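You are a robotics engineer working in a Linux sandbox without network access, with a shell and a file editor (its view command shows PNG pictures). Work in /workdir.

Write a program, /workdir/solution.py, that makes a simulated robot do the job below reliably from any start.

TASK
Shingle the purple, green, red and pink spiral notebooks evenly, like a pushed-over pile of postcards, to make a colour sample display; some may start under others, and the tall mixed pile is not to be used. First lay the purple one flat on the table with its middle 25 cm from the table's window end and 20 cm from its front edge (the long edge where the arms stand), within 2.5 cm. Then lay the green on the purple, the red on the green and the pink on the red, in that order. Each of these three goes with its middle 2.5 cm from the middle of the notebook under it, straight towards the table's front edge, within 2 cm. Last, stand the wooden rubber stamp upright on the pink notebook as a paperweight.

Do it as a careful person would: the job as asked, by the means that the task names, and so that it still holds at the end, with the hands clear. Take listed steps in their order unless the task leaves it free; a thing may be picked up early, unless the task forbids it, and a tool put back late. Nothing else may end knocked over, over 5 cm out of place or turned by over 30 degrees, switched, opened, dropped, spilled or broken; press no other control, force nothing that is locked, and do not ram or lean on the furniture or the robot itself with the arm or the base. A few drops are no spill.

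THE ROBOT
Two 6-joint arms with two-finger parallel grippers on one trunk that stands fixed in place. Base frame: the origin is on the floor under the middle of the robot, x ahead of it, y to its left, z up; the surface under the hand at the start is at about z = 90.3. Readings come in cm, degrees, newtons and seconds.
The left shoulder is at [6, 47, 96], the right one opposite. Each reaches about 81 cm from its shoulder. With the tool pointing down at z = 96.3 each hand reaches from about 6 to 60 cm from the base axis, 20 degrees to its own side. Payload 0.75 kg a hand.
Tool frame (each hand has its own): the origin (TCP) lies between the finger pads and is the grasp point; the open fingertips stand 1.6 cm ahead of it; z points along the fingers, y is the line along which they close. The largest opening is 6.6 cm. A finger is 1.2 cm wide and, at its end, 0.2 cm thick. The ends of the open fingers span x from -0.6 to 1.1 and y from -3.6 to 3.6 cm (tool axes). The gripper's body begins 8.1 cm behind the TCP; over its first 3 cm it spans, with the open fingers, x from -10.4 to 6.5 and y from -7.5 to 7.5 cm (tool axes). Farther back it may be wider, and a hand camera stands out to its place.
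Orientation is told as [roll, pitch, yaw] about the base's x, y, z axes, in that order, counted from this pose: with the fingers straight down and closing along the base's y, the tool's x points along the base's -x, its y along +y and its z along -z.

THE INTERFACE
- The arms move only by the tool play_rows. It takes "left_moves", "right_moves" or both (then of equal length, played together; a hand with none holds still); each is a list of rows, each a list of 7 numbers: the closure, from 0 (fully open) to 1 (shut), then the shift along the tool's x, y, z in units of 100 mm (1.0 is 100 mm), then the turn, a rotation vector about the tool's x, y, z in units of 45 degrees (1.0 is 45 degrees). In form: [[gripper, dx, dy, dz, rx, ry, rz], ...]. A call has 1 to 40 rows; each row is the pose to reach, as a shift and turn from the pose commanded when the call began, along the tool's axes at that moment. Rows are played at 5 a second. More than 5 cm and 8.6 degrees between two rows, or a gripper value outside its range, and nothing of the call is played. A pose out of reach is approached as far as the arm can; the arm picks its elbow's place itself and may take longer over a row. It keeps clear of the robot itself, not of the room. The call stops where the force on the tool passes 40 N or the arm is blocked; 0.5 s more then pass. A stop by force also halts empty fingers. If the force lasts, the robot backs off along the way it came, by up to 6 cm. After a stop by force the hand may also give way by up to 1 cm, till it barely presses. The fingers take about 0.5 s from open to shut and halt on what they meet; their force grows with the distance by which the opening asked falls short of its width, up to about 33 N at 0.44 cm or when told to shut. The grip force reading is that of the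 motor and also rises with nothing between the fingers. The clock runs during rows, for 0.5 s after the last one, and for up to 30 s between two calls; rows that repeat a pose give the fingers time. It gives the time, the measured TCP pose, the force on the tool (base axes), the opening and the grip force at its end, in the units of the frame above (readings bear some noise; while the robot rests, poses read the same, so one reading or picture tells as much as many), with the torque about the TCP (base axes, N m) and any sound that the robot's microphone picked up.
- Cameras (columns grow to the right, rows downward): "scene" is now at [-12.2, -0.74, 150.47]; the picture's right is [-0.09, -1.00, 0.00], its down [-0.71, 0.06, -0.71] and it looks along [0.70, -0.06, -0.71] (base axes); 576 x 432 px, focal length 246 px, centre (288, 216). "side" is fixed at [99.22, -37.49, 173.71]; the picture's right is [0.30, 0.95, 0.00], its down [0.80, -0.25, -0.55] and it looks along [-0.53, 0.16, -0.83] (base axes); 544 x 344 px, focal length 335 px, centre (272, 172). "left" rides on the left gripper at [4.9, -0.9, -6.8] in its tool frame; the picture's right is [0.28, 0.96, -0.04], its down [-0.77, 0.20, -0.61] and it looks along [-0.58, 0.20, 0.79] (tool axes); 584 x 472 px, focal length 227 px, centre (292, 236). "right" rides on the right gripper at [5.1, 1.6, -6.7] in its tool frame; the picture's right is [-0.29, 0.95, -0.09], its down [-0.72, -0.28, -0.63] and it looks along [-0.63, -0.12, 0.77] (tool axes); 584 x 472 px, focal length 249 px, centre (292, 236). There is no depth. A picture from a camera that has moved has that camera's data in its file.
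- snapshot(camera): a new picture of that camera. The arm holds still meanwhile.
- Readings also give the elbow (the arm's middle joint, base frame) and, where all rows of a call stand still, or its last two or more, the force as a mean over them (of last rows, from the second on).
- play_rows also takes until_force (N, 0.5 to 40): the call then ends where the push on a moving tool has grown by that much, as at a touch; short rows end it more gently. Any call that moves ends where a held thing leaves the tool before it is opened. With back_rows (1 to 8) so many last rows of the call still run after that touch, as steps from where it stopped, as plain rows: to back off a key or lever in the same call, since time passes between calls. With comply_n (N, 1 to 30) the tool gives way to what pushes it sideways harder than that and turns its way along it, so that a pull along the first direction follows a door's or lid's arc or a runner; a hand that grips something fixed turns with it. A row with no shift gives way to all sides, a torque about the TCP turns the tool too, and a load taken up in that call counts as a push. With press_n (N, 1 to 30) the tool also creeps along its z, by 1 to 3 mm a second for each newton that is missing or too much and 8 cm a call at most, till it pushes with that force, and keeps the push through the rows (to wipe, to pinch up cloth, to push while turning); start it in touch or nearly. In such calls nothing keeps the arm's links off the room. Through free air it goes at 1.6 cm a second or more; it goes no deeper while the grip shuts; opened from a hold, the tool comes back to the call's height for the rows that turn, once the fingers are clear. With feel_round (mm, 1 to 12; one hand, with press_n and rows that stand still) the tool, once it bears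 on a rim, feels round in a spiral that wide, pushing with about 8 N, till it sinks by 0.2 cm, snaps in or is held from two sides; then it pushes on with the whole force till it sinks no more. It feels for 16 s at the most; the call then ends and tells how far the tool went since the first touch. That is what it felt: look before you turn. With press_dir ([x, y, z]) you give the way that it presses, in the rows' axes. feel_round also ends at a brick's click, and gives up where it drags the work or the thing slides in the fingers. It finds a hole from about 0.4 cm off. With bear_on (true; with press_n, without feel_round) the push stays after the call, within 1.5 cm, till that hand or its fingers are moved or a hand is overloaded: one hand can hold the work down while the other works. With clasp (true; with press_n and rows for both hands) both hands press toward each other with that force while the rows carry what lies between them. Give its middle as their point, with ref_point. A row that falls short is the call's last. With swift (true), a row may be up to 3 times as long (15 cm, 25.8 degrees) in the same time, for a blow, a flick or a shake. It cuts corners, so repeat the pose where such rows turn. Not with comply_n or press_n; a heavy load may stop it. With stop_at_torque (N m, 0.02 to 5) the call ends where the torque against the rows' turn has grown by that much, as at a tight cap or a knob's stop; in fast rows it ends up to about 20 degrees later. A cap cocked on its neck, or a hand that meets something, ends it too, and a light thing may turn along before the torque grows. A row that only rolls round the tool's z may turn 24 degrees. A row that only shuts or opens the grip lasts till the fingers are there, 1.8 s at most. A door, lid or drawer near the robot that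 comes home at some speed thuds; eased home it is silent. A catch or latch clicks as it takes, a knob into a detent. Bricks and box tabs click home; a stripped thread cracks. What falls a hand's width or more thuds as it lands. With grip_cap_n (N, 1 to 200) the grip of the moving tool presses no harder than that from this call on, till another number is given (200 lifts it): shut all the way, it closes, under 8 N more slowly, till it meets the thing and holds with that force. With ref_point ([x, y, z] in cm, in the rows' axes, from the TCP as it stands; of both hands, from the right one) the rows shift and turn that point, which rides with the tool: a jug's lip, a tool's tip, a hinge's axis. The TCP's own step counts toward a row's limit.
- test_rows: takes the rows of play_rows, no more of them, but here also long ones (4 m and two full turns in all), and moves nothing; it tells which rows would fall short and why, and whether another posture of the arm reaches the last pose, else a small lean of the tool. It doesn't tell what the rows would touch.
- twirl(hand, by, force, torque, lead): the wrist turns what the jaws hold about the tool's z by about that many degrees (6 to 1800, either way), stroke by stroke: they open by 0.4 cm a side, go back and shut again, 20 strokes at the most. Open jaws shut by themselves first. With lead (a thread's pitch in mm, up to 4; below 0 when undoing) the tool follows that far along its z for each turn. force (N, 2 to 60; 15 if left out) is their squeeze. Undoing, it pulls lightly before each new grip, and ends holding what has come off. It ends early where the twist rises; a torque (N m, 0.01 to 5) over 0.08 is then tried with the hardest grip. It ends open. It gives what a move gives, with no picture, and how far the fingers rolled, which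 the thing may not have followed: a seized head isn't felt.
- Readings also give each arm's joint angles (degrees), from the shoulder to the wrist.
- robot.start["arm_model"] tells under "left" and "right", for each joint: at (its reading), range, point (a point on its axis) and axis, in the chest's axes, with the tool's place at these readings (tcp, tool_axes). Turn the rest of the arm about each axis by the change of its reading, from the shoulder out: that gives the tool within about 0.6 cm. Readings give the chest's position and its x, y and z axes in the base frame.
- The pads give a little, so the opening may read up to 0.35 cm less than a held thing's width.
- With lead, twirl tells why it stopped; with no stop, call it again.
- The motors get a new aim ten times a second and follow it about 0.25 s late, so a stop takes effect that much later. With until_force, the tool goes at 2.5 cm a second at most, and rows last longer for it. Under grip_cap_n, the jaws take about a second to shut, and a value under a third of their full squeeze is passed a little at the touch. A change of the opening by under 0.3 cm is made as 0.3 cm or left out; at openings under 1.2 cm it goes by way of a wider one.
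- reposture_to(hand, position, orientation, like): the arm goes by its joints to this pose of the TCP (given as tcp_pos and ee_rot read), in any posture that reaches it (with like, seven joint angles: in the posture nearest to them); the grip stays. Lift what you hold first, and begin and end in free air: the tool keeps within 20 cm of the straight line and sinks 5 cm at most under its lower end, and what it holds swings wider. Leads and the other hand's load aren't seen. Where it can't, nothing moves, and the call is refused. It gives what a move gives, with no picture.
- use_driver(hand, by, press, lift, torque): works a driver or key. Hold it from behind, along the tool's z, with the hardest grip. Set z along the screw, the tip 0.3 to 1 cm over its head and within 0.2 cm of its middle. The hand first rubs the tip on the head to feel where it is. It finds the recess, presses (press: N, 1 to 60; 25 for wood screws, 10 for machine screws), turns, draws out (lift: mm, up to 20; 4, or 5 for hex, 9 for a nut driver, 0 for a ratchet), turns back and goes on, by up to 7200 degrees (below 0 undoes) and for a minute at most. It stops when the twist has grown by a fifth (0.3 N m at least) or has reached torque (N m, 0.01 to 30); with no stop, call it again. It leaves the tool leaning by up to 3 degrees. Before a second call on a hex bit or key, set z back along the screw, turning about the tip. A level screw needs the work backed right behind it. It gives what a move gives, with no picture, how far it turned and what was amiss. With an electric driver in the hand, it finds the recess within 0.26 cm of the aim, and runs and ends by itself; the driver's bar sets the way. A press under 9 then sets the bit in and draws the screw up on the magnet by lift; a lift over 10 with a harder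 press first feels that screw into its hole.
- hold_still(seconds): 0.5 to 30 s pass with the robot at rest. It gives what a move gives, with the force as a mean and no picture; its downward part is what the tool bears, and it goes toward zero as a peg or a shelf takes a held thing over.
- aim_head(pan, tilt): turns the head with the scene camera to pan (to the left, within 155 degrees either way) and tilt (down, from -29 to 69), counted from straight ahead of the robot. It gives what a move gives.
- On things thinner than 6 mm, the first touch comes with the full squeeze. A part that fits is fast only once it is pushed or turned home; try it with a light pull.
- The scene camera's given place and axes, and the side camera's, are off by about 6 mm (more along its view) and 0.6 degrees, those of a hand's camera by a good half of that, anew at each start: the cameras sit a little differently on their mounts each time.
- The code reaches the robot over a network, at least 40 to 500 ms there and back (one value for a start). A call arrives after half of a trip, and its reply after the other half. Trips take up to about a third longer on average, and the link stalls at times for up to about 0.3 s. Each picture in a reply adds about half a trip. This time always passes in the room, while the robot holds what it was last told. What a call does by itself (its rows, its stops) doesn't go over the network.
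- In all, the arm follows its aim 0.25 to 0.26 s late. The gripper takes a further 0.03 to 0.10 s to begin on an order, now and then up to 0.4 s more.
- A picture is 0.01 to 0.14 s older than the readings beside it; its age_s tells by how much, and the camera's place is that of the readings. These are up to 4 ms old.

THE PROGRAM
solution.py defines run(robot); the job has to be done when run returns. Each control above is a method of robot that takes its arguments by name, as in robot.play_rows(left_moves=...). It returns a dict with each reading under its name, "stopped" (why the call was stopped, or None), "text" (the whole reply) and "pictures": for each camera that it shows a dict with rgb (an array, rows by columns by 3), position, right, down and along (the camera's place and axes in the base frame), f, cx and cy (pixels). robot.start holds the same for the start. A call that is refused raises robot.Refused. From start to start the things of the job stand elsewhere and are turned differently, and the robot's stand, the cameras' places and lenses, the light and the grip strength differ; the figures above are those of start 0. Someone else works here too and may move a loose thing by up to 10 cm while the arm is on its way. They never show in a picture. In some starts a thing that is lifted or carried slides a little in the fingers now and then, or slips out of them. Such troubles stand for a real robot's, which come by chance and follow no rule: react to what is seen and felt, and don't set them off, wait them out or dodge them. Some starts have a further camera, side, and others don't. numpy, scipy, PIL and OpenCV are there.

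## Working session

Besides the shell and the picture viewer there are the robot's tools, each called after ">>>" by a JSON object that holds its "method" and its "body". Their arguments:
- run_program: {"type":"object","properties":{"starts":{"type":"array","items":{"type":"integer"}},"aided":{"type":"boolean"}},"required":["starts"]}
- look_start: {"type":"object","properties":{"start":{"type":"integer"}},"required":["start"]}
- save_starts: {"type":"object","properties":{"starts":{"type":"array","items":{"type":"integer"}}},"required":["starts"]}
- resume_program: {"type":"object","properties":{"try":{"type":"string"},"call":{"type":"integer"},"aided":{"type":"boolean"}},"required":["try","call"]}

Start 0 reads:
time_s: 0.0
left_tcp_pos: [28.94, 2.48, 106.81]
left_ee_rot: [0.8, 0.4, 0.0]
left_wrist_force: [0.7, -1.4, 1.2]
left_ft_torque: [0.05, 0.01, -0.01]
left_opening: 6.6
left_grasp_force: 0.0
left_joint angles: [62.7, 34.6, 0.0, 36.9, 0.0, 109.4, 62.7]
left_elbow: [16.09, 27.5, 117.29]
right_tcp_pos: [31.31, -34.68, 112.9]
right_ee_rot: [-0.2, 0.5, 0.0]
right_wrist_force: [-0.9, 0.0, -1.9]
right_ft_torque: [-0.03, -0.01, 0.0]
right_opening: 6.6
right_grasp_force: 0.0
right_joint angles: [25.9, -13.1, 0.0, 91.0, 0.0, 102.6, 25.9]
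right_elbow: [5.09, -47.4, 126.59]
chest position: [-0.0, -0.0, 95.99]
chest axes: [[1.0, 0.0, 0.0], [0.0, 1.0, 0.0], [0.0, 0.0, 1.0]]
head pan, tilt: [-5.0, 45.1]
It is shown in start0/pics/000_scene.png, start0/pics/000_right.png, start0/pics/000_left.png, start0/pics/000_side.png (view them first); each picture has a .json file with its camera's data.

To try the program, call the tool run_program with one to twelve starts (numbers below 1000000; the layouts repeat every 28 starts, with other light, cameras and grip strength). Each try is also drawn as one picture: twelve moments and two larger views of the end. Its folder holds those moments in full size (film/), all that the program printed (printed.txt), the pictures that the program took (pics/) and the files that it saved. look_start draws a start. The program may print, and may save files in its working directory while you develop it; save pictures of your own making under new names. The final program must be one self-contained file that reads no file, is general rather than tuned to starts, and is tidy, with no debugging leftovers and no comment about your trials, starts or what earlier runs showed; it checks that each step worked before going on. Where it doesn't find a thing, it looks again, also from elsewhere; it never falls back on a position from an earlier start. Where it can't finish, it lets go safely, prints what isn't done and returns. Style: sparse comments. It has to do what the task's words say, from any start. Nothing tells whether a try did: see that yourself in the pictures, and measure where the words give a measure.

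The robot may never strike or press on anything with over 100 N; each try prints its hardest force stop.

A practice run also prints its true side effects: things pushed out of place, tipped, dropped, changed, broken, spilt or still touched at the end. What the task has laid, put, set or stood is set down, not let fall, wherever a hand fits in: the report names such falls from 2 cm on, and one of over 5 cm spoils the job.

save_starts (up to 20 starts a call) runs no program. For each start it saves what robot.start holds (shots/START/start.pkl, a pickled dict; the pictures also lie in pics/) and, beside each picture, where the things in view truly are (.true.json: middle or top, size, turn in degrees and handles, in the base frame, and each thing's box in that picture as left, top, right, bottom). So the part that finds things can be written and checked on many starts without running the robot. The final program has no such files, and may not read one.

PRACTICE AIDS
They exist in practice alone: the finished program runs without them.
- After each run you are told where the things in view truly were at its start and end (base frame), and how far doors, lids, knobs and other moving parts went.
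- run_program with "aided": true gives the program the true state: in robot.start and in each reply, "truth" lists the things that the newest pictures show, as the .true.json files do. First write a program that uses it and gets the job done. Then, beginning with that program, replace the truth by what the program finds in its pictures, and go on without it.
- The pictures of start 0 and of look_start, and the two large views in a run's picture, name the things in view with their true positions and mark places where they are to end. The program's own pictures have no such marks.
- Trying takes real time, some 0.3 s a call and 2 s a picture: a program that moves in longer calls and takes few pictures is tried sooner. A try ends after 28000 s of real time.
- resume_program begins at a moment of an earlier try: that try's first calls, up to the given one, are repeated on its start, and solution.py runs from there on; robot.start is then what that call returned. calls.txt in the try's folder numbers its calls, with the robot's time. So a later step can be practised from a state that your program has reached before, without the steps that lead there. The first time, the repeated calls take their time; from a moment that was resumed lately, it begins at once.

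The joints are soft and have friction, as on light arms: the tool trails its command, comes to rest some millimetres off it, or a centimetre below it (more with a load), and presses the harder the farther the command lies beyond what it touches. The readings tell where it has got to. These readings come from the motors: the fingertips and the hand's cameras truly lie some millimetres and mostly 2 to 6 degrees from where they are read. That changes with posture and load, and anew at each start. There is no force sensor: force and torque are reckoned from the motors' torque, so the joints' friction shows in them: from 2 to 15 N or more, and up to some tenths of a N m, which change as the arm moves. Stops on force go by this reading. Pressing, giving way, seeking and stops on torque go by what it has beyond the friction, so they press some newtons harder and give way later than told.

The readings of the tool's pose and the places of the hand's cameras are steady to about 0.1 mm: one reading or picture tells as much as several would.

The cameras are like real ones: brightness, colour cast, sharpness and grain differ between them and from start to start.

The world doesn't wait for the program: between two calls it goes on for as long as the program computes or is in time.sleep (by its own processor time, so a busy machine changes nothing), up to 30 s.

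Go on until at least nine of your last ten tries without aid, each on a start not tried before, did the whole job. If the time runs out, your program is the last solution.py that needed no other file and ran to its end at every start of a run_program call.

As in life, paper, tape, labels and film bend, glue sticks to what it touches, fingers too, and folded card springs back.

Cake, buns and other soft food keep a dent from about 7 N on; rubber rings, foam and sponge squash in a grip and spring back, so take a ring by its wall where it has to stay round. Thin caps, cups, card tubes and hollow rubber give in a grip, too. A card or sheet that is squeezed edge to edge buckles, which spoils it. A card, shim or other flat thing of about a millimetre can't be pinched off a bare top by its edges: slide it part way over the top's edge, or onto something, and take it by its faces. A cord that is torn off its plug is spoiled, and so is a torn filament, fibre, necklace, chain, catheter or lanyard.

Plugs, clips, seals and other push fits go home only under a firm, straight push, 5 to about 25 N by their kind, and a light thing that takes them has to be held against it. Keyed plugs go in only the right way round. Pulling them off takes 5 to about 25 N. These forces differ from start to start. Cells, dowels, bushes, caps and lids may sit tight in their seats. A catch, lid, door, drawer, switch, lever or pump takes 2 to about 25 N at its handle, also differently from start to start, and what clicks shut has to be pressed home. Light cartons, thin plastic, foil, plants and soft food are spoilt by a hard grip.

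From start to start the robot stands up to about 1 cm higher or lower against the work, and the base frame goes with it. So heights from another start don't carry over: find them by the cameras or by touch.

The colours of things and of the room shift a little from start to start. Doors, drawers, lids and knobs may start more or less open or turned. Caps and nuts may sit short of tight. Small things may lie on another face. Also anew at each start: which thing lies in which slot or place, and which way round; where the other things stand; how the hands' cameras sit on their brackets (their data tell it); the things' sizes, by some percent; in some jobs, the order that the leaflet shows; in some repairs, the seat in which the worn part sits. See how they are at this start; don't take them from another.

```bash
cd /workdir; ls -laR . | head -50; cat start0/pics/*.json; nproc; free -g; python3 -c "import cv2, scipy, numpy; print(cv2.__version__, scipy.__version__, numpy.__version__)"; pip list 2>/dev/null
```

```text
.:
total 16
drwxr-xr-x  4 agent agent 4096 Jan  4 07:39 .
drwxr-xr-x 22 root  root  4096 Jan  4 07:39 ..
drwxr-xr-x  2 agent agent 4096 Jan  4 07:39 pics
drwxr-xr-x  3 agent agent 4096 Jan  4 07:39 start0

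./pics:
total 8
drwxr-xr-x 2 agent agent 4096 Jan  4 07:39 .
drwxr-xr-x 4 agent agent 4096 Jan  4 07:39 ..

./start0:
total 12
drwxr-xr-x 3 agent agent 4096 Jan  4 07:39 .
drwxr-xr-x 4 agent agent 4096 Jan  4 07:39 ..
drwxr-xr-x 2 agent agent 4096 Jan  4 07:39 pics

./start0/pics:
total 1244
drwxr-xr-x 2 agent agent   4096 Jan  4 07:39 .
drwxr-xr-x 3 agent agent   4096 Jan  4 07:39 ..
-rw-r--r-- 1 agent agent    193 Jan  1  1970 000_left.json
-rw-r--r-- 1 agent agent 355955 Jan  1  1970 000_left.png
-rw-r--r-- 1 agent agent    197 Jan  1  1970 000_right.json
-rw-r--r-- 1 agent agent 311470 Jan  1  1970 000_right.png
-rw-r--r-- 1 agent agent    196 Jan  1  1970 000_scene.json
-rw-r--r-- 1 agent agent 310367 Jan  1  1970 000_scene.png
-rw-r--r-- 1 agent agent    194 Jan  1  1970 000_side.json
-rw-r--r-- 1 agent agent 264997 Jan  1  1970 000_side.png
{"position": [24.08, 1.53, 113.74], "right": [-0.2819, 0.958, 0.0543], "down": [0.7718, 0.1928, 0.606], "along": [0.5701, 0.2127, -0.7937], "f": 227.0, "cx": 292.0, "cy": 236.0, "age_s": 0.031}{"position": [26.32, -33.11, 119.58], "right": [0.2879, 0.9538, 0.086], "down": [0.7298, -0.2767, 0.6252], "along": [0.6201, -0.1173, -0.7757], "f": 248.8, "cx": 292.0, "cy": 236.0, "age_s": 0.029}{"position": [-12.2, -0.74, 150.47], "right": [-0.087, -0.9962, 0.0], "down": [-0.7057, 0.0616, -0.7058], "along": [0.7031, -0.0614, -0.7084], "f": 246.2, "cx": 288.0, "cy": 216.0, "age_s": 0.037}{"position": [99.22, -37.49, 173.71], "right": [0.2975, 0.9547, 0.0], "down": [0.7967, -0.2483, -0.551], "along": [-0.526, 0.1639, -0.8345], "f": 335.2, "cx": 272.0, "cy": 172.0, "age_s": 0.024}2
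               total        used        free      shared  buff/cache   available
Mem:               3           0           3           0           0           3
Swap:              0           0           0
4.12.0 1.16.1 2.3.5
```

View /workdir/start0/pics/000_scene.png

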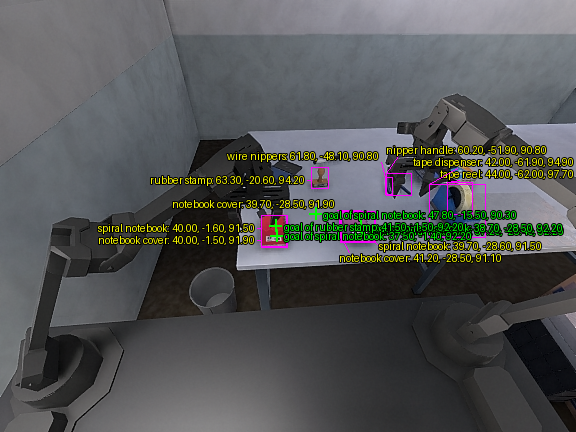

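View /workdir/start0/pics/000_side.png

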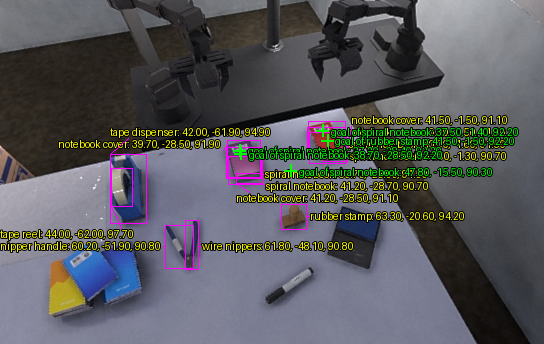

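View /workdir/start0/pics/000_left.png

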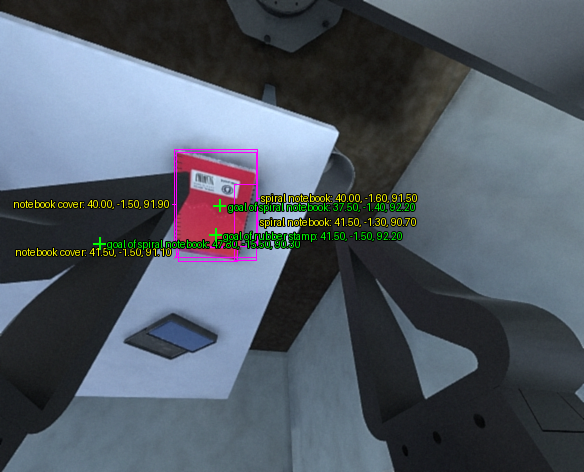

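View /workdir/start0/pics/000_right.png

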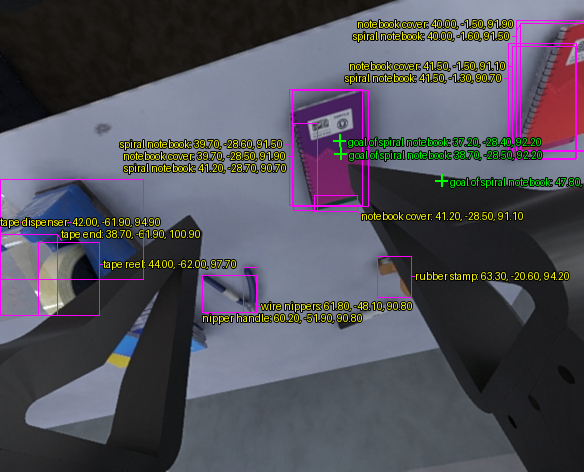

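>>> {"method": "save_starts", "body": {"starts": [0,1,2,3,4,5,6,7,8,9,10,11,12,13,14,15,16,17,18,19]}}

```text
shots/0: start.pkl, pics/000_scene.true.json, pics/000_right.true.json, pics/000_left.true.json, pics/000_side.true.json
shots/1: start.pkl, pics/000_scene.true.json, pics/000_right.true.json, pics/000_left.true.json, pics/000_side.true.json
shots/2: start.pkl, pics/000_scene.true.json, pics/000_right.true.json, pics/000_left.true.json, pics/000_side.true.json
shots/3: start.pkl, pics/000_scene.true.json, pics/000_right.true.json, pics/000_left.true.json, pics/000_side.true.json
shots/4: start.pkl, pics/000_scene.true.json, pics/000_right.true.json, pics/000_left.true.json, pics/000_side.true.json
shots/5: start.pkl, pics/000_scene.true.json, pics/000_right.true.json, pics/000_left.true.json, pics/000_side.true.json
shots/6: start.pkl, pics/000_scene.true.json, pics/000_right.true.json, pics/000_left.true.json, pics/000_side.true.json
shots/7: start.pkl, pics/000_scene.true.json, pics/000_right.true.json, pics/000_left.true.json, pics/000_side.true.json
shots/8: start.pkl, pics/000_scene.true.json, pics/000_right.true.json, pics/000_left.true.json, pics/000_side.true.json
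shots/9: start.pkl, pics/000_scene.true.json, pics/000_right.true.json, pics/000_left.true.json, pics/000_side.true.json
shots/10: start.pkl, pics/000_scene.true.json, pics/000_right.true.json, pics/000_left.true.json, pics/000_side.true.json
shots/11: start.pkl, pics/000_scene.true.json, pics/000_right.true.json, pics/000_left.true.json, pics/000_side.true.json
shots/12: start.pkl, pics/000_scene.true.json, pics/000_right.true.json, pics/000_left.true.json, pics/000_side.true.json
shots/13: start.pkl, pics/000_scene.true.json, pics/000_right.true.json, pics/000_left.true.json, pics/000_side.true.json
shots/14: start.pkl, pics/000_scene.true.json, pics/000_right.true.json, pics/000_left.true.json, pics/000_side.true.json
shots/15: start.pkl, pics/000_scene.true.json, pics/000_right.true.json, pics/000_left.true.json, pics/000_side.true.json
shots/16: start.pkl, pics/000_scene.true.json, pics/000_right.true.json, pics/000_left.true.json, pics/000_side.true.json
shots/17: start.pkl, pics/000_scene.true.json, pics/000_right.true.json, pics/000_left.true.json, pics/000_side.true.json
shots/18: start.pkl, pics/000_scene.true.json, pics/000_right.true.json, pics/000_left.true.json, pics/000_side.true.json
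shots/19: start.pkl, pics/000_scene.true.json, pics/000_right.true.json, pics/000_left.true.json, pics/000_side.true.json
```

>>> {"method": "save_starts", "body": {"starts": [20,21,22,23,24,25,26,27]}}

```text
shots/20: start.pkl, pics/000_scene.true.json, pics/000_right.true.json, pics/000_left.true.json, pics/000_side.true.json
shots/21: start.pkl, pics/000_scene.true.json, pics/000_right.true.json, pics/000_left.true.json, pics/000_side.true.json
shots/22: start.pkl, pics/000_scene.true.json, pics/000_right.true.json, pics/000_left.true.json, pics/000_side.true.json
shots/23: start.pkl, pics/000_scene.true.json, pics/000_right.true.json, pics/000_left.true.json, pics/000_side.true.json
shots/24: start.pkl, pics/000_scene.true.json, pics/000_right.true.json, pics/000_left.true.json, pics/000_side.true.json
shots/25: start.pkl, pics/000_scene.true.json, pics/000_right.true.json, pics/000_left.true.json, pics/000_side.true.json
shots/26: start.pkl, pics/000_scene.true.json, pics/000_right.true.json, pics/000_left.true.json, pics/000_side.true.json
shots/27: start.pkl, pics/000_scene.true.json, pics/000_right.true.json, pics/000_left.true.json, pics/000_side.true.json
```

```bash
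cd /workdir; ls shots/0 shots/0/pics; cat shots/0/pics/000_side.true.json; echo; python3 -c "
import pickle,pprint
d=pickle.load(open('shots/0/start.pkl','rb'))
for k,v in d.items():
    if k=='pictures':
        for c,p in v.items(): print(c,{a:(b if a!='rgb' else b.shape) for a,b in p.items()})
    else: print(k); pprint.pprint(v,width=200)
"
```

```text
shots/0:
pics
start.pkl

shots/0/pics:
000_left.json
000_left.png
000_left.true.json
000_right.json
000_right.png
000_right.true.json
000_scene.json
000_scene.png
000_scene.true.json
000_side.json
000_side.png
000_side.true.json
{"time_s": 0.0, "things": [{"name": "spiral notebook", "centre": [39.7, -28.6, 91.5], "size": [8.0, 12.4, 0.7], "yaw": -91.0, "tilt": 0, "foot_top_z": [91.1, 91.8], "box": [226, 147, 261, 178]}, {"name": "packing table window end", "top": [55.8, -15.6, 90.3], "size": [44.0, 52.0], "yaw": -91.0}, {"name": "spiral notebook", "centre": [41.2, -28.7, 90.7], "size": [8.0, 12.4, 0.7], "yaw": -91.0, "tilt": 0, "foot_top_z": [90.3, 91.0], "box": [228, 156, 262, 184]}, {"name": "spiral notebook", "centre": [40.0, -1.6, 91.5], "size": [8.0, 12.4, 0.7], "yaw": -91.0, "tilt": 0, "foot_top_z": [91.1, 91.8], "box": [307, 127, 345, 157]}, {"name": "spiral notebook", "centre": [41.5, -1.3, 90.7], "size": [8.0, 12.4, 0.7], "yaw": -91.0, "tilt": 0, "foot_top_z": [90.3, 91.0], "box": [309, 132, 346, 163]}, {"name": "rubber stamp", "centre": [63.3, -20.6, 94.2], "size": [6.2, 3.0, 7.8], "yaw": -87.0, "tilt": 0, "foot_top_z": [90.3, 98.1], "box": [281, 204, 306, 229]}, {"name": "notebook cover", "centre": [40.0, -1.5, 91.9], "handles": [[40.0, 2.3, 91.9]], "moves": "turns", "axis": [1.0, -0.01, 0.0], "pivot": [40.0, -5.2, 91.6], "now": -0.0, "shut_open": [0.0, 185.0], "box": [308, 121, 345, 156]}, {"name": "notebook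 cover", "centre": [41.5, -1.5, 91.1], "handles": [[41.5, -5.3, 91.1]], "moves": "turns", "axis": [-1.0, 0.01, 0.0], "pivot": [41.5, 2.2, 90.8], "now": -0.0, "shut_open": [0.0, 185.0], "box": [322, 152, 347, 161]}, {"name": "notebook cover", "centre": [39.7, -28.5, 91.9], "handles": [[39.8, -24.7, 91.9]], "moves": "turns", "axis": [1.0, -0.01, 0.0], "pivot": [39.7, -32.2, 91.6], "now": -0.0, "shut_open": [0.0, 185.0], "box": [227, 140, 260, 177]}, {"name": "notebook cover", "centre": [41.2, -28.5, 91.1], "handles": [[41.3, -24.7, 91.1]], "moves": "turns", "axis": [1.0, -0.01, 0.0], "pivot": [41.2, -32.2, 90.8], "now": -0.0, "shut_open": [0.0, 185.0], "box": [236, 173, 262, 183]}, {"name": "tape end", "centre": [38.7, -61.9, 100.9], "corners": [[43.0, -63.1, 102.9], [43.0, -60.7, 102.9], [34.3, -60.6, 99.2], [34.3, -63.0, 99.2]], "top_z": 102.9, "own_corners": [[34.3, -60.6, 99.2], [34.3, -63.0, 99.2], [43.0, -63.1, 102.9], [43.0, -60.7, 102.9]], "lies_open": 1.0}, {"name": "tape reel", "centre": [44.0, -62.0, 97.7], "moves": "turns", "axis": [-0.02, -1.0, 0.0], "pivot": [44.0, -62.0, 97.7], "now": 0.1, "shut_open": [0.0, 360.0], "box": [111, 168, 132, 206]}, {"name": "tape dispenser", "centre": [42.0, -61.9, 94.9], "size": [6.1, 16.6, 9.2], "yaw": -91.0, "tilt": 0, "foot_top_z": [90.3, 99.5], "box": [110, 154, 146, 223]}, {"name": "wire nippers", "centre": [61.8, -48.1, 90.8], "size": [4.2, 13.0, 1.0], "yaw": -94.0, "tilt": 0, "foot_top_z": [90.3, 91.3], "box": [185, 220, 198, 269]}, {"name": "nipper handle", "centre": [60.2, -51.9, 90.8], "moves": "turns", "axis": [0.0, 0.0, -1.0], "pivot": [65.6, -49.6, 90.8], "now": -0.0, "shut_open": [0.0, 16.0], "box": [165, 225, 193, 268]}]}
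stopped
None
text
('time_s: 0.0\n'
 'left_tcp_pos: [28.94, 2.48, 106.81]\n'
 'left_ee_rot: [0.8, 0.4, 0.0]\n'
 'left_wrist_force: [0.7, -1.4, 1.2]\n'
 'left_ft_torque: [0.05, 0.01, -0.01]\n'
 'left_opening: 6.6\n'
 'left_grasp_force: 0.0\n'
 'left_joint angles: [62.7, 34.6, 0.0, 36.9, 0.0, 109.4, 62.7]\n'
 'left_elbow: [16.09, 27.5, 117.29]\n'
 'right_tcp_pos: [31.31, -34.68, 112.9]\n'
 'right_ee_rot: [-0.2, 0.5, 0.0]\n'
 'right_wrist_force: [-0.9, 0.0, -1.9]\n'
 'right_ft_torque: [-0.03, -0.01, 0.0]\n'
 'right_opening: 6.6\n'
 'right_grasp_force: 0.0\n'
 'right_joint angles: [25.9, -13.1, 0.0, 91.0, 0.0, 102.6, 25.9]\n'
 'right_elbow: [5.09, -47.4, 126.59]\n'
 'chest position: [-0.0, -0.0, 95.99]\n'
 'chest axes: [[1.0, 0.0, 0.0], [0.0, 1.0, 0.0], [0.0, 0.0, 1.0]]\n'
 'head pan, tilt: [-5.0, 45.1]')
time_s
0.0
left_tcp_pos
[28.94, 2.48, 106.81]
left_ee_rot
[0.8, 0.4, 0.0]
left_wrist_force
[0.7, -1.4, 1.2]
left_ft_torque
[0.05, 0.01, -0.01]
left_opening
6.6
left_grasp_force
0.0
left_joint angles
[62.7, 34.6, 0.0, 36.9, 0.0, 109.4, 62.7]
left_elbow
[16.09, 27.5, 117.29]
right_tcp_pos
[31.31, -34.68, 112.9]
right_ee_rot
[-0.2, 0.5, 0.0]
right_wrist_force
[-0.9, 0.0, -1.9]
right_ft_torque
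[-0.03, -0.01, 0.0]
right_opening
6.6
right_grasp_force
0.0
right_joint angles
[25.9, -13.1, 0.0, 91.0, 0.0, 102.6, 25.9]
right_elbow
[5.09, -47.4, 126.59]
chest position
[-0.0, -0.0, 95.99]
chest axes
[[1.0, 0.0, 0.0], [0.0, 1.0, 0.0], [0.0, 0.0, 1.0]]
head pan, tilt
[-5.0, 45.1]
scene {'position': array([-12.2 ,  -0.74, 150.47]), 'right': array([-0.087 , -0.9962,  0.    ]), 'down': array([-0.7057,  0.0616, -0.7058]), 'along': array([ 0.7031, -0.0614, -0.7084]), 'f': 246.2, 'cx': 288.0, 'cy': 216.0, 'age_s': 0.037, 'rgb': (432, 576, 3)}
right {'position': array([ 26.32, -33.11, 119.58]), 'right': array([0.2879, 0.9538, 0.086 ]), 'down': array([ 0.7298, -0.2767,  0.6252]), 'along': array([ 0.6201, -0.1173, -0.7757]), 'f': 248.8, 'cx': 292.0, 'cy': 236.0, 'age_s': 0.029, 'rgb': (472, 584, 3)}
left {'position': array([ 24.08,   1.53, 113.74]), 'right': array([-0.2819,  0.958 ,  0.0543]), 'down': array([0.7718, 0.1928, 0.606 ]), 'along': array([ 0.5701,  0.2127, -0.7937]), 'f': 227.0, 'cx': 292.0, 'cy': 236.0, 'age_s': 0.031, 'rgb': (472, 584, 3)}
side {'position': array([ 99.22, -37.49, 173.71]), 'right': array([0.2975, 0.9547, 0.    ]), 'down': array([ 0.7967, -0.2483, -0.551 ]), 'along': array([-0.526 ,  0.1639, -0.8345]), 'f': 335.2, 'cx': 272.0, 'cy': 172.0, 'age_s': 0.024, 'rgb': (344, 544, 3)}
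arm_model
{'left': {'at': [62.75, 34.64, 0.0, 36.92, 0.04, 109.38, 62.7],
          'axis': [[0.0, 0.0, -1.0], [0.889, 0.4579, 0.0], [0.0, 0.0, 0.0], [0.889, 0.4579, 0.0], [-0.4344, 0.8434, -0.3163], [0.8891, 0.4577, -0.0006], [0.0081, -0.0143, 0.9999]],
          'point': [[6.0, 47.0, -4.8], [6.0, 47.0, 0.0], [6.0, 47.0, 0.0], [16.05, 27.48, 21.3], [24.74, 10.62, 27.62], [29.09, 2.18, 30.78], [29.0, 2.33, 20.31]],
          'range': [[-175.0, 175.0], [-104.0, 70.0], [0.0, 0.0], [2.0, 178.0], [-175.0, 175.0], [-105.0, 126.0], [-175.0, 175.0]],
          'slides': [False, False, False, False, False, False, False],
          'tcp': [28.93, 2.47, 10.81],
          'tool_axes': [[-1.0, 0.0002, 0.0073], [0.0003, 0.9999, 0.0143], [-0.0073, 0.0143, -0.9999]]},
 'right': {'at': [25.95, -13.1, 0.0, 91.01, 0.01, 102.64, 25.9],
           'axis': [[0.0, 0.0, 1.0], [-0.4375, 0.8992, 0.0], [0.0, 0.0, 0.0], [-0.4375, 0.8992, 0.0], [0.8793, 0.4278, 0.2095], [-0.4376, 0.8992, 0.0001], [-0.0087, -0.0041, -1.0]],
           'point': [[6.0, -47.0, -4.81], [6.0, -47.0, 0.0], [6.0, -47.0, 0.0], [5.1, -47.44, 30.57], [22.69, -38.88, 34.76], [31.48, -34.6, 36.85], [31.39, -34.64, 26.38]],
           'range': [[-175.0, 175.0], [-104.0, 70.0], [0.0, 0.0], [2.0, 178.0], [-175.0, 175.0], [-105.0, 126.0], [-175.0, 175.0]],
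           'slides': [False, False, False, False, False, False, False],
           'tcp': [31.31, -34.68, 16.88],
           'tool_axes': [[-1.0, -0.0001, 0.0079], [-0.0001, 1.0, -0.0041], [-0.0079, -0.0041, -1.0]]}}
```

```bash
cd /workdir; mkdir -p dev; cat > dev/summ.py <<'E'
import json,glob,pickle
for s in range(28):
    d=pickle.load(open(f'shots/{s}/start.pkl','rb'))
    th={}
    for f in glob.glob(f'shots/{s}/pics/*.true.json'):
        for t in json.load(open(f))['things']:
            th[(t['name'],tuple(t.get('centre',t.get('top'))))]=t
    print('==',s,d['left_tcp_pos'],d['right_tcp_pos'],d['head pan, tilt'],list(d['pictures']), d['pictures']['scene']['position'])
    for k,t in sorted(th.items()):
        if t['name'] in('tape end','tape reel','nipper handle'): continue
        if t['name']=='notebook cover': print('   cover',t['centre'],t['pivot'],t['now']);continue
        print('  ',t['name'],k[1],t.get('size'),t.get('yaw'),t.get('tilt'))
E
python3 dev/summ.py | head -230
```

```text
== 0 [28.94, 2.48, 106.81] [31.31, -34.68, 112.9] [-5.0, 45.1] ['scene', 'right', 'left', 'side'] [-12.2   -0.74 150.47]
   cover [39.7, -28.5, 91.9] [39.7, -32.2, 91.6] -0.0
   cover [40.0, -1.5, 91.9] [40.0, -5.2, 91.6] -0.0
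   cover [41.2, -28.5, 91.1] [41.2, -32.2, 90.8] -0.0
   cover [41.5, -1.5, 91.1] [41.5, 2.2, 90.8] -0.0
   packing table window end (55.8, -15.6, 90.3) [44.0, 52.0] -91.0 None
   rubber stamp (63.3, -20.6, 94.2) [6.2, 3.0, 7.8] -87.0 0
   spiral notebook (39.7, -28.6, 91.5) [8.0, 12.4, 0.7] -91.0 0
   spiral notebook (40.0, -1.6, 91.5) [8.0, 12.4, 0.7] -91.0 0
   spiral notebook (41.2, -28.7, 90.7) [8.0, 12.4, 0.7] -91.0 0
   spiral notebook (41.5, -1.3, 90.7) [8.0, 12.4, 0.7] -91.0 0
   tape dispenser (42.0, -61.9, 94.9) [6.1, 16.6, 9.2] -91.0 0
   wire nippers (61.8, -48.1, 90.8) [4.2, 13.0, 1.0] -94.0 0
== 1 [28.87, 2.91, 106.93] [30.38, -18.17, 107.19] [-27.0, 43.6] ['scene', 'right', 'left', 'side'] [-12.98  -3.93 150.69]
   cover [37.6, 5.4, 92.0] [37.7, 1.7, 91.7] -0.0
   cover [38.4, -21.6, 92.0] [38.5, -25.2, 91.7] -0.0
   cover [39.1, 5.5, 91.2] [39.0, 9.2, 90.9] -0.0
   cover [39.9, -21.5, 91.2] [40.0, -25.2, 90.9] -0.0
   packing table window end (54.0, -8.1, 90.5) [44.0, 52.0] -88.0 None
   rubber stamp (58.8, -10.6, 94.4) [6.2, 3.0, 7.8] -28.0 0
   spiral notebook (37.6, 5.3, 91.6) [8.0, 12.4, 0.7] -88.0 0
   spiral notebook (38.4, -21.7, 91.6) [8.0, 12.4, 0.7] -88.0 0
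   spiral notebook (39.1, 5.7, 90.8) [8.0, 12.4, 0.7] -88.0 0
   spiral notebook (39.9, -21.7, 90.8) [8.0, 12.4, 0.7] -88.0 0
   tape dispenser (42.0, -54.9, 95.1) [6.1, 16.6, 9.2] -89.0 0
   wire nippers (64.9, -40.1, 91.0) [4.2, 13.0, 1.0] -119.0 0
== 2 [28.46, 5.85, 107.06] [33.23, -25.44, 107.15] [-7.5, 45.8] ['scene', 'right', 'left', 'side'] [-12.29  -1.11 150.37]
   cover [34.7, -21.4, 92.0] [34.5, -25.1, 91.7] -0.0
   cover [35.7, 5.6, 92.0] [35.5, 1.9, 91.7] -0.0
   cover [36.2, -21.5, 91.2] [36.0, -25.2, 90.9] -0.0
   cover [37.2, 5.5, 91.2] [37.3, 9.2, 90.9] -0.0
   packing table window end (51.1, -9.0, 90.4) [44.0, 52.0] -92.0 None
   rubber stamp (60.8, -31.5, 94.3) [6.2, 3.0, 7.8] -70.0 0
   spiral notebook (34.7, -21.6, 91.6) [8.0, 12.4, 0.7] -92.0 0
   spiral notebook (35.7, 5.4, 91.6) [8.0, 12.4, 0.7] -92.0 0
   spiral notebook (36.2, -21.7, 90.8) [8.0, 12.4, 0.7] -92.0 0
   spiral notebook (37.2, 5.7, 90.8) [8.0, 12.4, 0.7] -92.0 0
   spiral notebook (59.0, -58.5, 94.8) [8.0, 12.4, 0.7] -86.0 0
   tape dispenser (36.1, -54.9, 95.0) [6.1, 16.6, 9.2] -92.0 0
   wire nippers (56.9, -42.0, 90.9) [4.2, 13.0, 1.0] -132.0 0
== 3 [39.48, 47.04, 103.58] [27.88, -31.23, 116.8] [-7.3, 46.2] ['scene', 'right', 'left', 'side'] [-12.32  -1.08 150.32]
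   cover [35.1, -28.0, 91.3] [35.0, -31.7, 91.0] -0.0
   cover [36.2, -1.0, 91.3] [36.1, -4.7, 91.0] -0.0
   cover [36.6, -28.1, 90.5] [36.5, -31.7, 90.2] -0.0
   cover [37.7, -1.1, 90.5] [37.9, 2.6, 90.2] -0.0
   packing table window end (51.6, -15.7, 89.7) [44.0, 52.0] -92.0 None
   rubber stamp (56.4, -21.2, 93.6) [6.2, 3.0, 7.8] -64.0 0
   spiral notebook (35.1, -28.2, 90.9) [8.0, 12.4, 0.7] -92.0 0
   spiral notebook (36.2, -1.2, 90.9) [8.0, 12.4, 0.7] -92.0 0
   spiral notebook (36.6, -28.2, 90.1) [8.0, 12.4, 0.7] -92.0 0
   spiral notebook (37.7, -0.9, 90.1) [8.0, 12.4, 0.7] -92.0 0
   tape dispenser (36.5, -61.5, 94.3) [6.1, 16.6, 9.2] -93.0 0
   wire nippers (55.7, -52.2, 90.2) [4.2, 13.0, 1.0] -110.0 0
== 4 [39.65, 46.94, 113.12] [27.84, -21.91, 113.55] [-17.2, 36.6] ['scene', 'right', 'left', 'side'] [-11.92  -2.72 151.79]
   cover [41.2, -25.6, 92.4] [40.9, -29.2, 92.1] -0.0
   cover [42.7, -25.7, 91.6] [42.4, -29.4, 91.3] -0.0
   cover [43.3, 1.4, 92.4] [43.0, -2.3, 92.1] -0.0
   cover [44.8, 1.2, 91.6] [45.0, 4.9, 91.3] -0.0
   packing table window end (58.2, -13.8, 90.9) [44.0, 52.0] -94.0 None
   rubber stamp (67.7, -21.7, 94.8) [6.2, 3.0, 7.8] -32.0 0
   spiral notebook (41.2, -25.7, 92.0) [8.0, 12.4, 0.7] -94.0 0
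   spiral notebook (42.7, -25.8, 91.2) [8.0, 12.4, 0.7] -94.0 0
   spiral notebook (43.2, 1.2, 92.0) [8.0, 12.4, 0.7] -94.0 0
   spiral notebook (44.8, 1.4, 91.2) [8.0, 12.4, 0.7] -94.0 0
   tape dispenser (41.4, -59.1, 95.5) [6.1, 16.6, 9.2] -95.0 0
== 5 [28.8, 3.85, 106.98] [29.52, -19.59, 111.42] [-10.9, 44.3] ['scene', 'right', 'left', 'side'] [-11.97  -1.68 150.31]
   ink pad (70.1, -4.2, 91.3) [11.0, 14.4, 1.6] -38.0 0
   cover [37.1, 4.7, 92.0] [37.3, 1.0, 91.8] -0.0
   cover [38.6, -22.2, 92.0] [38.8, -25.9, 91.8] -0.0
   cover [38.6, 4.8, 91.2] [38.4, 8.5, 91.0] -0.0
   cover [40.1, -22.1, 91.2] [40.3, -25.8, 91.0] -0.0
   packing table window end (53.9, -8.4, 90.5) [44.0, 52.0] -87.0 None
   rubber stamp (59.1, -26.4, 94.4) [6.2, 3.0, 7.8] 80.0 0
   spiral notebook (37.1, 4.6, 91.6) [8.0, 12.4, 0.7] -87.0 0
   spiral notebook (38.6, -22.4, 91.6) [8.0, 12.4, 0.7] -87.0 0
   spiral notebook (38.6, 5.0, 90.8) [8.0, 12.4, 0.7] -87.0 0
   spiral notebook (40.1, -22.3, 90.8) [8.0, 12.4, 0.7] -87.0 0
   tape dispenser (43.1, -55.5, 95.1) [6.1, 16.6, 9.2] -87.0 0
   wire nippers (61.7, -39.0, 91.0) [4.2, 13.0, 1.0] -116.0 0
== 6 [28.91, 2.27, 105.96] [30.99, -28.17, 117.36] [-1.7, 42.3] ['scene', 'right', 'left', 'side'] [-11.92  -0.25 150.9 ]
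   cover [36.8, -25.6, 91.0] [36.7, -29.3, 90.8] -0.0
   cover [37.8, 1.4, 91.0] [37.7, -2.3, 90.8] -0.0
   cover [38.3, -25.6, 90.2] [38.2, -29.3, 90.0] -0.0
   cover [39.3, 1.3, 90.2] [39.4, 5.0, 90.0] -0.0
   packing table window end (53.3, -13.2, 89.5) [44.0, 52.0] -92.0 None
   rubber stamp (64.4, -22.6, 93.4) [6.2, 3.0, 7.8] 103.0 0
   spiral notebook (36.8, -25.8, 90.6) [8.0, 12.4, 0.7] -92.0 0
   spiral notebook (37.8, 1.2, 90.6) [8.0, 12.4, 0.7] -92.0 0
   spiral notebook (38.3, -25.8, 89.8) [8.0, 12.4, 0.7] -92.0 0
   spiral notebook (39.3, 1.5, 89.8) [8.0, 12.4, 0.7] -92.0 0
   tape dispenser (38.2, -59.1, 94.1) [6.1, 16.6, 9.2] -92.0 0
   wire nippers (59.0, -46.2, 90.0) [4.2, 13.0, 1.0] -87.0 0
== 7 [34.28, 24.02, 106.86] [28.18, -6.74, 106.73] [4.7, 50.9] ['scene', 'right', 'left', 'side'] [-12.73   0.66 149.64]
   ink pad (73.7, 16.9, 91.0) [11.0, 14.4, 1.6] -119.0 0
   cover [42.8, -2.8, 91.7] [42.8, -6.5, 91.4] -0.0
   cover [43.3, 24.2, 91.7] [43.2, 20.5, 91.4] -0.0
   cover [44.3, -2.8, 90.9] [44.3, -6.5, 90.6] -0.0
   cover [44.8, 24.2, 90.9] [44.9, 27.9, 90.6] -0.0
   packing table window end (59.1, 9.9, 90.2) [44.0, 52.0] -91.0 None
   rubber stamp (60.4, -10.6, 94.1) [6.2, 3.0, 7.8] -59.0 0
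   spiral notebook (42.8, -3.0, 91.3) [8.0, 12.4, 0.7] -91.0 0
   spiral notebook (43.3, 24.0, 91.3) [8.0, 12.4, 0.7] -91.0 0
   spiral notebook (44.3, -3.0, 90.5) [8.0, 12.4, 0.7] -91.0 0
   spiral notebook (44.8, 24.3, 90.5) [8.0, 12.4, 0.7] -91.0 0
   tape dispenser (44.9, -36.3, 94.8) [6.1, 16.6, 9.2] -91.0 0
== 8 [28.81, 3.28, 107.16] [37.05, -42.03, 107.43] [-26.2, 48.6] ['scene', 'right', 'left', 'side'] [-13.33  -3.63 149.96]
   cover [35.2, -27.9, 92.2] [35.1, -31.5, 92.0] -0.0
   cover [35.9, -0.9, 92.2] [35.8, -4.5, 92.0] -0.0
   cover [36.7, -27.9, 91.4] [36.6, -31.6, 91.2] -0.0
   cover [37.4, -0.9, 91.4] [37.5, 2.8, 91.2] -0.0
   cover [60.0, -64.8, 95.4] [59.7, -61.1, 95.1] -0.0
   packing table window end (51.5, -15.3, 90.7) [44.0, 52.0] -91.0 None
   rubber stamp (57.5, -16.7, 94.6) [6.2, 3.0, 7.8] -81.0 0
   spiral notebook (35.2, -28.0, 91.8) [8.0, 12.4, 0.7] -91.0 0
   spiral notebook (35.9, -1.0, 91.8) [8.0, 12.4, 0.7] -91.0 0
   spiral notebook (36.7, -28.1, 91.0) [8.0, 12.4, 0.7] -91.0 0
   spiral notebook (37.4, -0.7, 91.0) [8.0, 12.4, 0.7] -91.0 0
   spiral notebook (60.0, -64.6, 95.0) [8.0, 12.4, 0.7] -85.0 0
   tape dispenser (37.1, -61.4, 95.3) [6.1, 16.6, 9.2] -92.0 0
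   wire nippers (64.0, -53.2, 91.2) [4.2, 13.0, 1.0] -110.0 0
== 9 [29.04, 0.83, 105.67] [40.62, -32.58, 105.69] [-23.6, 49.4] ['scene', 'right', 'left', 'side'] [-13.24  -3.26 149.85]
   cover [35.2, -25.9, 90.6] [35.1, -29.6, 90.3] -0.0
   cover [35.8, 1.1, 90.6] [35.7, -2.6, 90.3] -0.0
   cover [36.7, -25.9, 89.8] [36.6, -29.6, 89.5] -0.0
   cover [37.3, 1.1, 89.8] [37.3, 4.8, 89.5] -0.0
   cover [60.1, -62.8, 93.7] [59.7, -59.1, 93.5] -0.0
   packing table window end (51.4, -13.2, 89.0) [44.0, 52.0] -91.0 None
   rubber stamp (54.2, -12.8, 92.9) [6.2, 3.0, 7.8] -141.0 0
   spiral notebook (35.2, -26.1, 90.2) [8.0, 12.4, 0.7] -91.0 0
   spiral notebook (35.8, 0.9, 90.2) [8.0, 12.4, 0.7] -91.0 0
   spiral notebook (36.7, -26.1, 89.4) [8.0, 12.4, 0.7] -91.0 0
   spiral notebook (37.3, 1.3, 89.4) [8.0, 12.4, 0.7] -91.0 0
   spiral notebook (60.0, -62.6, 93.3) [8.0, 12.4, 0.7] -85.0 0
   tape dispenser (37.1, -59.4, 93.6) [6.1, 16.6, 9.2] -92.0 0
   wire nippers (55.5, -45.9, 89.5) [4.2, 13.0, 1.0] -78.0 0
== 10 [28.97, 1.29, 106.36] [31.71, -27.35, 114.96] [-12.1, 45.4] ['scene', 'right', 'left', 'side'] [-12.38  -1.79 150.42]
   ink pad (65.0, -1.1, 90.7) [11.0, 14.4, 1.6] -139.0 0
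   cover [35.3, 3.2, 91.4] [35.6, -0.5, 91.1] -0.0
   cover [36.8, 3.3, 90.6] [36.6, 7.0, 90.3] -0.0
   cover [36.9, -23.8, 91.4] [37.1, -27.4, 91.1] -0.0
   cover [38.4, -23.7, 90.6] [38.6, -27.4, 90.3] -0.0
   packing table window end (52.1, -9.8, 89.9) [44.0, 52.0] -87.0 None
   rubber stamp (60.4, -14.5, 93.7) [6.2, 3.0, 7.8] 169.0 0
   spiral notebook (35.4, 3.0, 91.0) [8.0, 12.4, 0.7] -87.0 0
   spiral notebook (36.8, 3.5, 90.2) [8.0, 12.4, 0.7] -87.0 0
   spiral notebook (36.9, -23.9, 91.0) [8.0, 12.4, 0.7] -87.0 0
   spiral notebook (38.4, -23.9, 90.2) [8.0, 12.4, 0.7] -87.0 0
   tape dispenser (41.6, -57.0, 94.4) [6.1, 16.6, 9.2] -87.0 0
== 11 [28.77, 3.65, 105.62] [38.04, -36.09, 111.01] [3.1, 53.6] ['scene', 'right', 'left', 'side'] [-13.01   0.41 149.27]
   cover [39.3, 3.6, 90.7] [39.3, -0.1, 90.4] -0.0
   cover [39.4, -23.4, 90.7] [39.4, -27.1, 90.4] -0.0
   cover [40.8, 3.6, 89.9] [40.8, 7.3, 89.6] -0.0
   cover [40.9, -23.4, 89.9] [40.9, -27.1, 89.6] -0.0
   cover [65.2, -59.6, 93.9] [64.8, -56.0, 93.6] -0.0
   packing table window end (55.4, -10.3, 89.2) [44.0, 52.0] -90.0 None
   rubber stamp (59.4, -23.3, 93.1) [6.2, 3.0, 7.8] -170.0 0
   spiral notebook (39.3, 3.4, 90.3) [8.0, 12.4, 0.7] -90.0 0
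   spiral notebook (39.4, -23.6, 90.3) [8.0, 12.4, 0.7] -90.0 0
   spiral notebook (40.8, 3.8, 89.5) [8.0, 12.4, 0.7] -90.0 0
   spiral notebook (40.9, -23.6, 89.5) [8.0, 12.4, 0.7] -90.0 0
   spiral notebook (65.2, -59.5, 93.5) [8.0, 12.4, 0.7] -83.0 0
   tape dispenser (42.2, -56.8, 93.8) [6.1, 16.6, 9.2] -90.0 0
== 12 [27.99, 7.8, 109.85] [37.82, -28.33, 106.76] [3.8, 53.3] ['scene', 'right', 'left', 'side'] [-12.98   0.51 149.31]
   cover [38.7, 6.4, 91.6] [39.1, 2.8, 91.4] -0.0
   cover [40.2, 6.6, 90.8] [39.9, 10.2, 90.6] -0.0
   cover [41.1, -20.5, 91.6] [41.4, -24.1, 91.4] -0.0
   cover [42.6, -20.3, 90.8] [42.9, -24.0, 90.6] -0.0
   packing table window end (55.9, -6.1, 90.1) [44.0, 52.0] -85.0 None
   rubber stamp (61.4, -25.7, 94.0) [6.2, 3.0, 7.8] -145.0 0
   spiral notebook (38.8, 6.3, 91.2) [8.0, 12.4, 0.7] -85.0 0
   spiral notebook (40.2, 6.7, 90.4) [8.0, 12.4, 0.7] -85.0 0
   spiral notebook (41.1, -20.6, 91.2) [8.0, 12.4, 0.7] -85.0 0
   spiral notebook (42.6, -20.5, 90.4) [8.0, 12.4, 0.7] -85.0 0
   spiral notebook (69.8, -54.3, 94.4) [8.0, 12.4, 0.7] -79.0 0
   tape dispenser (46.6, -53.6, 94.7) [6.1, 16.6, 9.2] -85.0 0
   wire nippers (63.3, -42.4, 90.6) [4.2, 13.0, 1.0] -99.0 0
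== 13 [29.06, 0.29, 105.73] [41.76, -30.25, 105.98] [-25.1, 48.0] ['scene', 'right', 'left', 'side'] [-13.2   -3.51 150.05]
   cover [36.4, -23.6, 90.8] [36.2, -27.3, 90.5] -0.0
   cover [37.9, -23.8, 90.0] [37.7, -27.4, 89.7] -0.0
   cover [38.3, 3.3, 90.8] [38.0, -0.4, 90.5] -0.0
   cover [39.8, 3.2, 90.0] [40.0, 6.9, 89.7] -0.0
   cover [59.5, -61.7, 94.0] [59.4, -58.0, 93.7] -0.0
   packing table window end (53.3, -11.8, 89.3) [44.0, 52.0] -94.0 None
   rubber stamp (61.6, -30.1, 93.2) [6.2, 3.0, 7.8] 45.0 0
   spiral notebook (36.4, -23.8, 90.4) [8.0, 12.4, 0.7] -94.0 0
   spiral notebook (37.9, -23.9, 89.6) [8.0, 12.4, 0.7] -94.0 0
   spiral notebook (38.3, 3.1, 90.4) [8.0, 12.4, 0.7] -94.0 0
   spiral notebook (39.8, 3.4, 89.6) [8.0, 12.4, 0.7] -94.0 0
   spiral notebook (59.5, -61.5, 93.6) [8.0, 12.4, 0.7] -88.0 0
   tape dispenser (36.8, -57.2, 93.9) [6.1, 16.6, 9.2] -94.0 0
   wire nippers (59.5, -43.7, 89.8) [4.2, 13.0, 1.0] -120.0 0
== 14 [27.78, 8.53, 106.24] [36.01, -21.25, 106.27] [-12.6, 42.1] ['scene', 'right', 'left', 'side'] [-12.12  -1.91 150.92]
   marker pen (75.9, -19.4, 90.6) [13.5, 2.0, 1.8] -108.0 0
   cover [38.9, 6.2, 91.2] [39.0, 2.5, 90.9] -0.0
   cover [39.4, -20.8, 91.2] [39.5, -24.5, 90.9] -0.0
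   cover [40.4, 6.2, 90.4] [40.3, 9.9, 90.1] -0.0
   cover [40.9, -20.8, 90.4] [41.0, -24.4, 90.1] -0.0
   packing table window end (55.2, -7.5, 89.7) [44.0, 52.0] -89.0 None
   rubber stamp (58.8, -13.4, 93.6) [6.2, 3.0, 7.8] 33.0 0
   spiral notebook (38.9, 6.0, 90.8) [8.0, 12.4, 0.7] -89.0 0
   spiral notebook (39.4, -21.0, 90.8) [8.0, 12.4, 0.7] -89.0 0
   spiral notebook (40.4, 6.4, 90.0) [8.0, 12.4, 0.7] -89.0 0
   spiral notebook (40.9, -20.9, 90.0) [8.0, 12.4, 0.7] -89.0 0
   tape dispenser (42.8, -54.2, 94.3) [6.1, 16.6, 9.2] -89.0 0
   wire nippers (60.5, -45.3, 90.2) [4.2, 13.0, 1.0] -100.0 0
== 15 [28.21, 6.94, 106.28] [25.98, -12.87, 109.6] [-19.8, 42.1] ['scene', 'right', 'left', 'side'] [-12.43  -2.97 150.93]
   ink pad (66.4, 3.5, 90.5) [11.0, 14.4, 1.6] -111.0 0
   cover [35.1, 9.4, 91.3] [35.4, 5.8, 91.0] -0.0
   cover [36.6, 9.6, 90.5] [36.3, 13.2, 90.2] -0.0
   cover [37.2, -17.5, 91.3] [37.5, -21.2, 91.0] -0.0
   cover [38.7, -17.4, 90.5] [39.0, -21.0, 90.2] -0.0
   packing table window end (52.1, -3.3, 89.7) [44.0, 52.0] -86.0 None
   rubber stamp (64.9, -15.7, 93.6) [6.2, 3.0, 7.8] 79.0 0
   spiral notebook (35.1, 9.3, 90.9) [8.0, 12.4, 0.7] -86.0 0
   spiral notebook (36.6, 9.7, 90.1) [8.0, 12.4, 0.7] -86.0 0
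   spiral notebook (37.2, -17.6, 90.9) [8.0, 12.4, 0.7] -86.0 0
   spiral notebook (38.7, -17.5, 90.1) [8.0, 12.4, 0.7] -86.0 0
   tape dispenser (42.4, -50.6, 94.3) [6.1, 16.6, 9.2] -86.0 0
== 16 [28.97, 1.45, 106.76] [39.36, -36.64, 109.86] [-6.0, 49.2] ['scene', 'right', 'left', 'side'] [-12.58  -0.85 149.89]
   cover [37.0, 2.7, 91.7] [37.2, -1.0, 91.5] -0.0
   cover [38.5, -24.3, 91.7] [38.6, -28.0, 91.5] -0.0
   cover [38.5, 2.7, 90.9] [38.3, 6.4, 90.7] -0.0
   cover [40.0, -24.2, 90.9] [40.1, -27.9, 90.7] -0.0
   cover [66.0, -59.2, 94.9] [65.4, -55.6, 94.7] -0.0
   packing table window end (53.7, -10.5, 90.2) [44.0, 52.0] -87.0 None
   rubber stamp (59.4, -17.9, 94.1) [6.2, 3.0, 7.8] -161.0 0
   spiral notebook (37.0, 2.5, 91.3) [8.0, 12.4, 0.7] -87.0 0
   spiral notebook (38.5, -24.5, 91.3) [8.0, 12.4, 0.7] -87.0 0
   spiral notebook (38.5, 2.9, 90.5) [8.0, 12.4, 0.7] -87.0 0
   spiral notebook (40.0, -24.4, 90.5) [8.0, 12.4, 0.7] -87.0 0Traceback (most recent call last):
  File "/workdir/dev/summ.py", line 12, in <module>
    print('  ',t['name'],k[1],t.get('size'),t.get('yaw'),t.get('tilt'))
    ~~~~~^^^^^^^^^^^^^^^^^^^^^^^^^^^^^^^^^^^^^^^^^^^^^^^^^^^^^^^^^^^^^^
BrokenPipeError: [Errno 32] Broken pipe
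```

```bash
cd /workdir; cat > dev/mont.py <<'E'
import sys,cv2,numpy as np
def mont(files,cols,out,scale=1.0,crop=None):
    ims=[cv2.imread(f) if isinstance(f,str) else f for f in files]
    if crop: ims=[i[crop[1]:crop[3],crop[0]:crop[2]] for i in ims]
    ims=[cv2.resize(i,None,fx=scale,fy=scale,interpolation=cv2.INTER_CUBIC if scale>1 else cv2.INTER_AREA) for i in ims]
    h=max(i.shape[0] for i in ims);w=max(i.shape[1] for i in ims)
    rows=(len(ims)+cols-1)//cols
    M=np.zeros((rows*h,cols*w,3),np.uint8)
    for k,i in enumerate(ims):
        M[k//cols*h:k//cols*h+i.shape[0],k%cols*w:k%cols*w+i.shape[1]]=i
    cv2.imwrite(out,M)
E
cd dev; python3 -c "
from mont import *
mont([f'../shots/{s}/pics/000_scene.png' for s in range(9)],3,'/tmp/a.png')
mont([f'../shots/{s}/pics/000_side.png' for s in range(12)],3,'/tmp/b.png')
"
```

```text
(no output)
```

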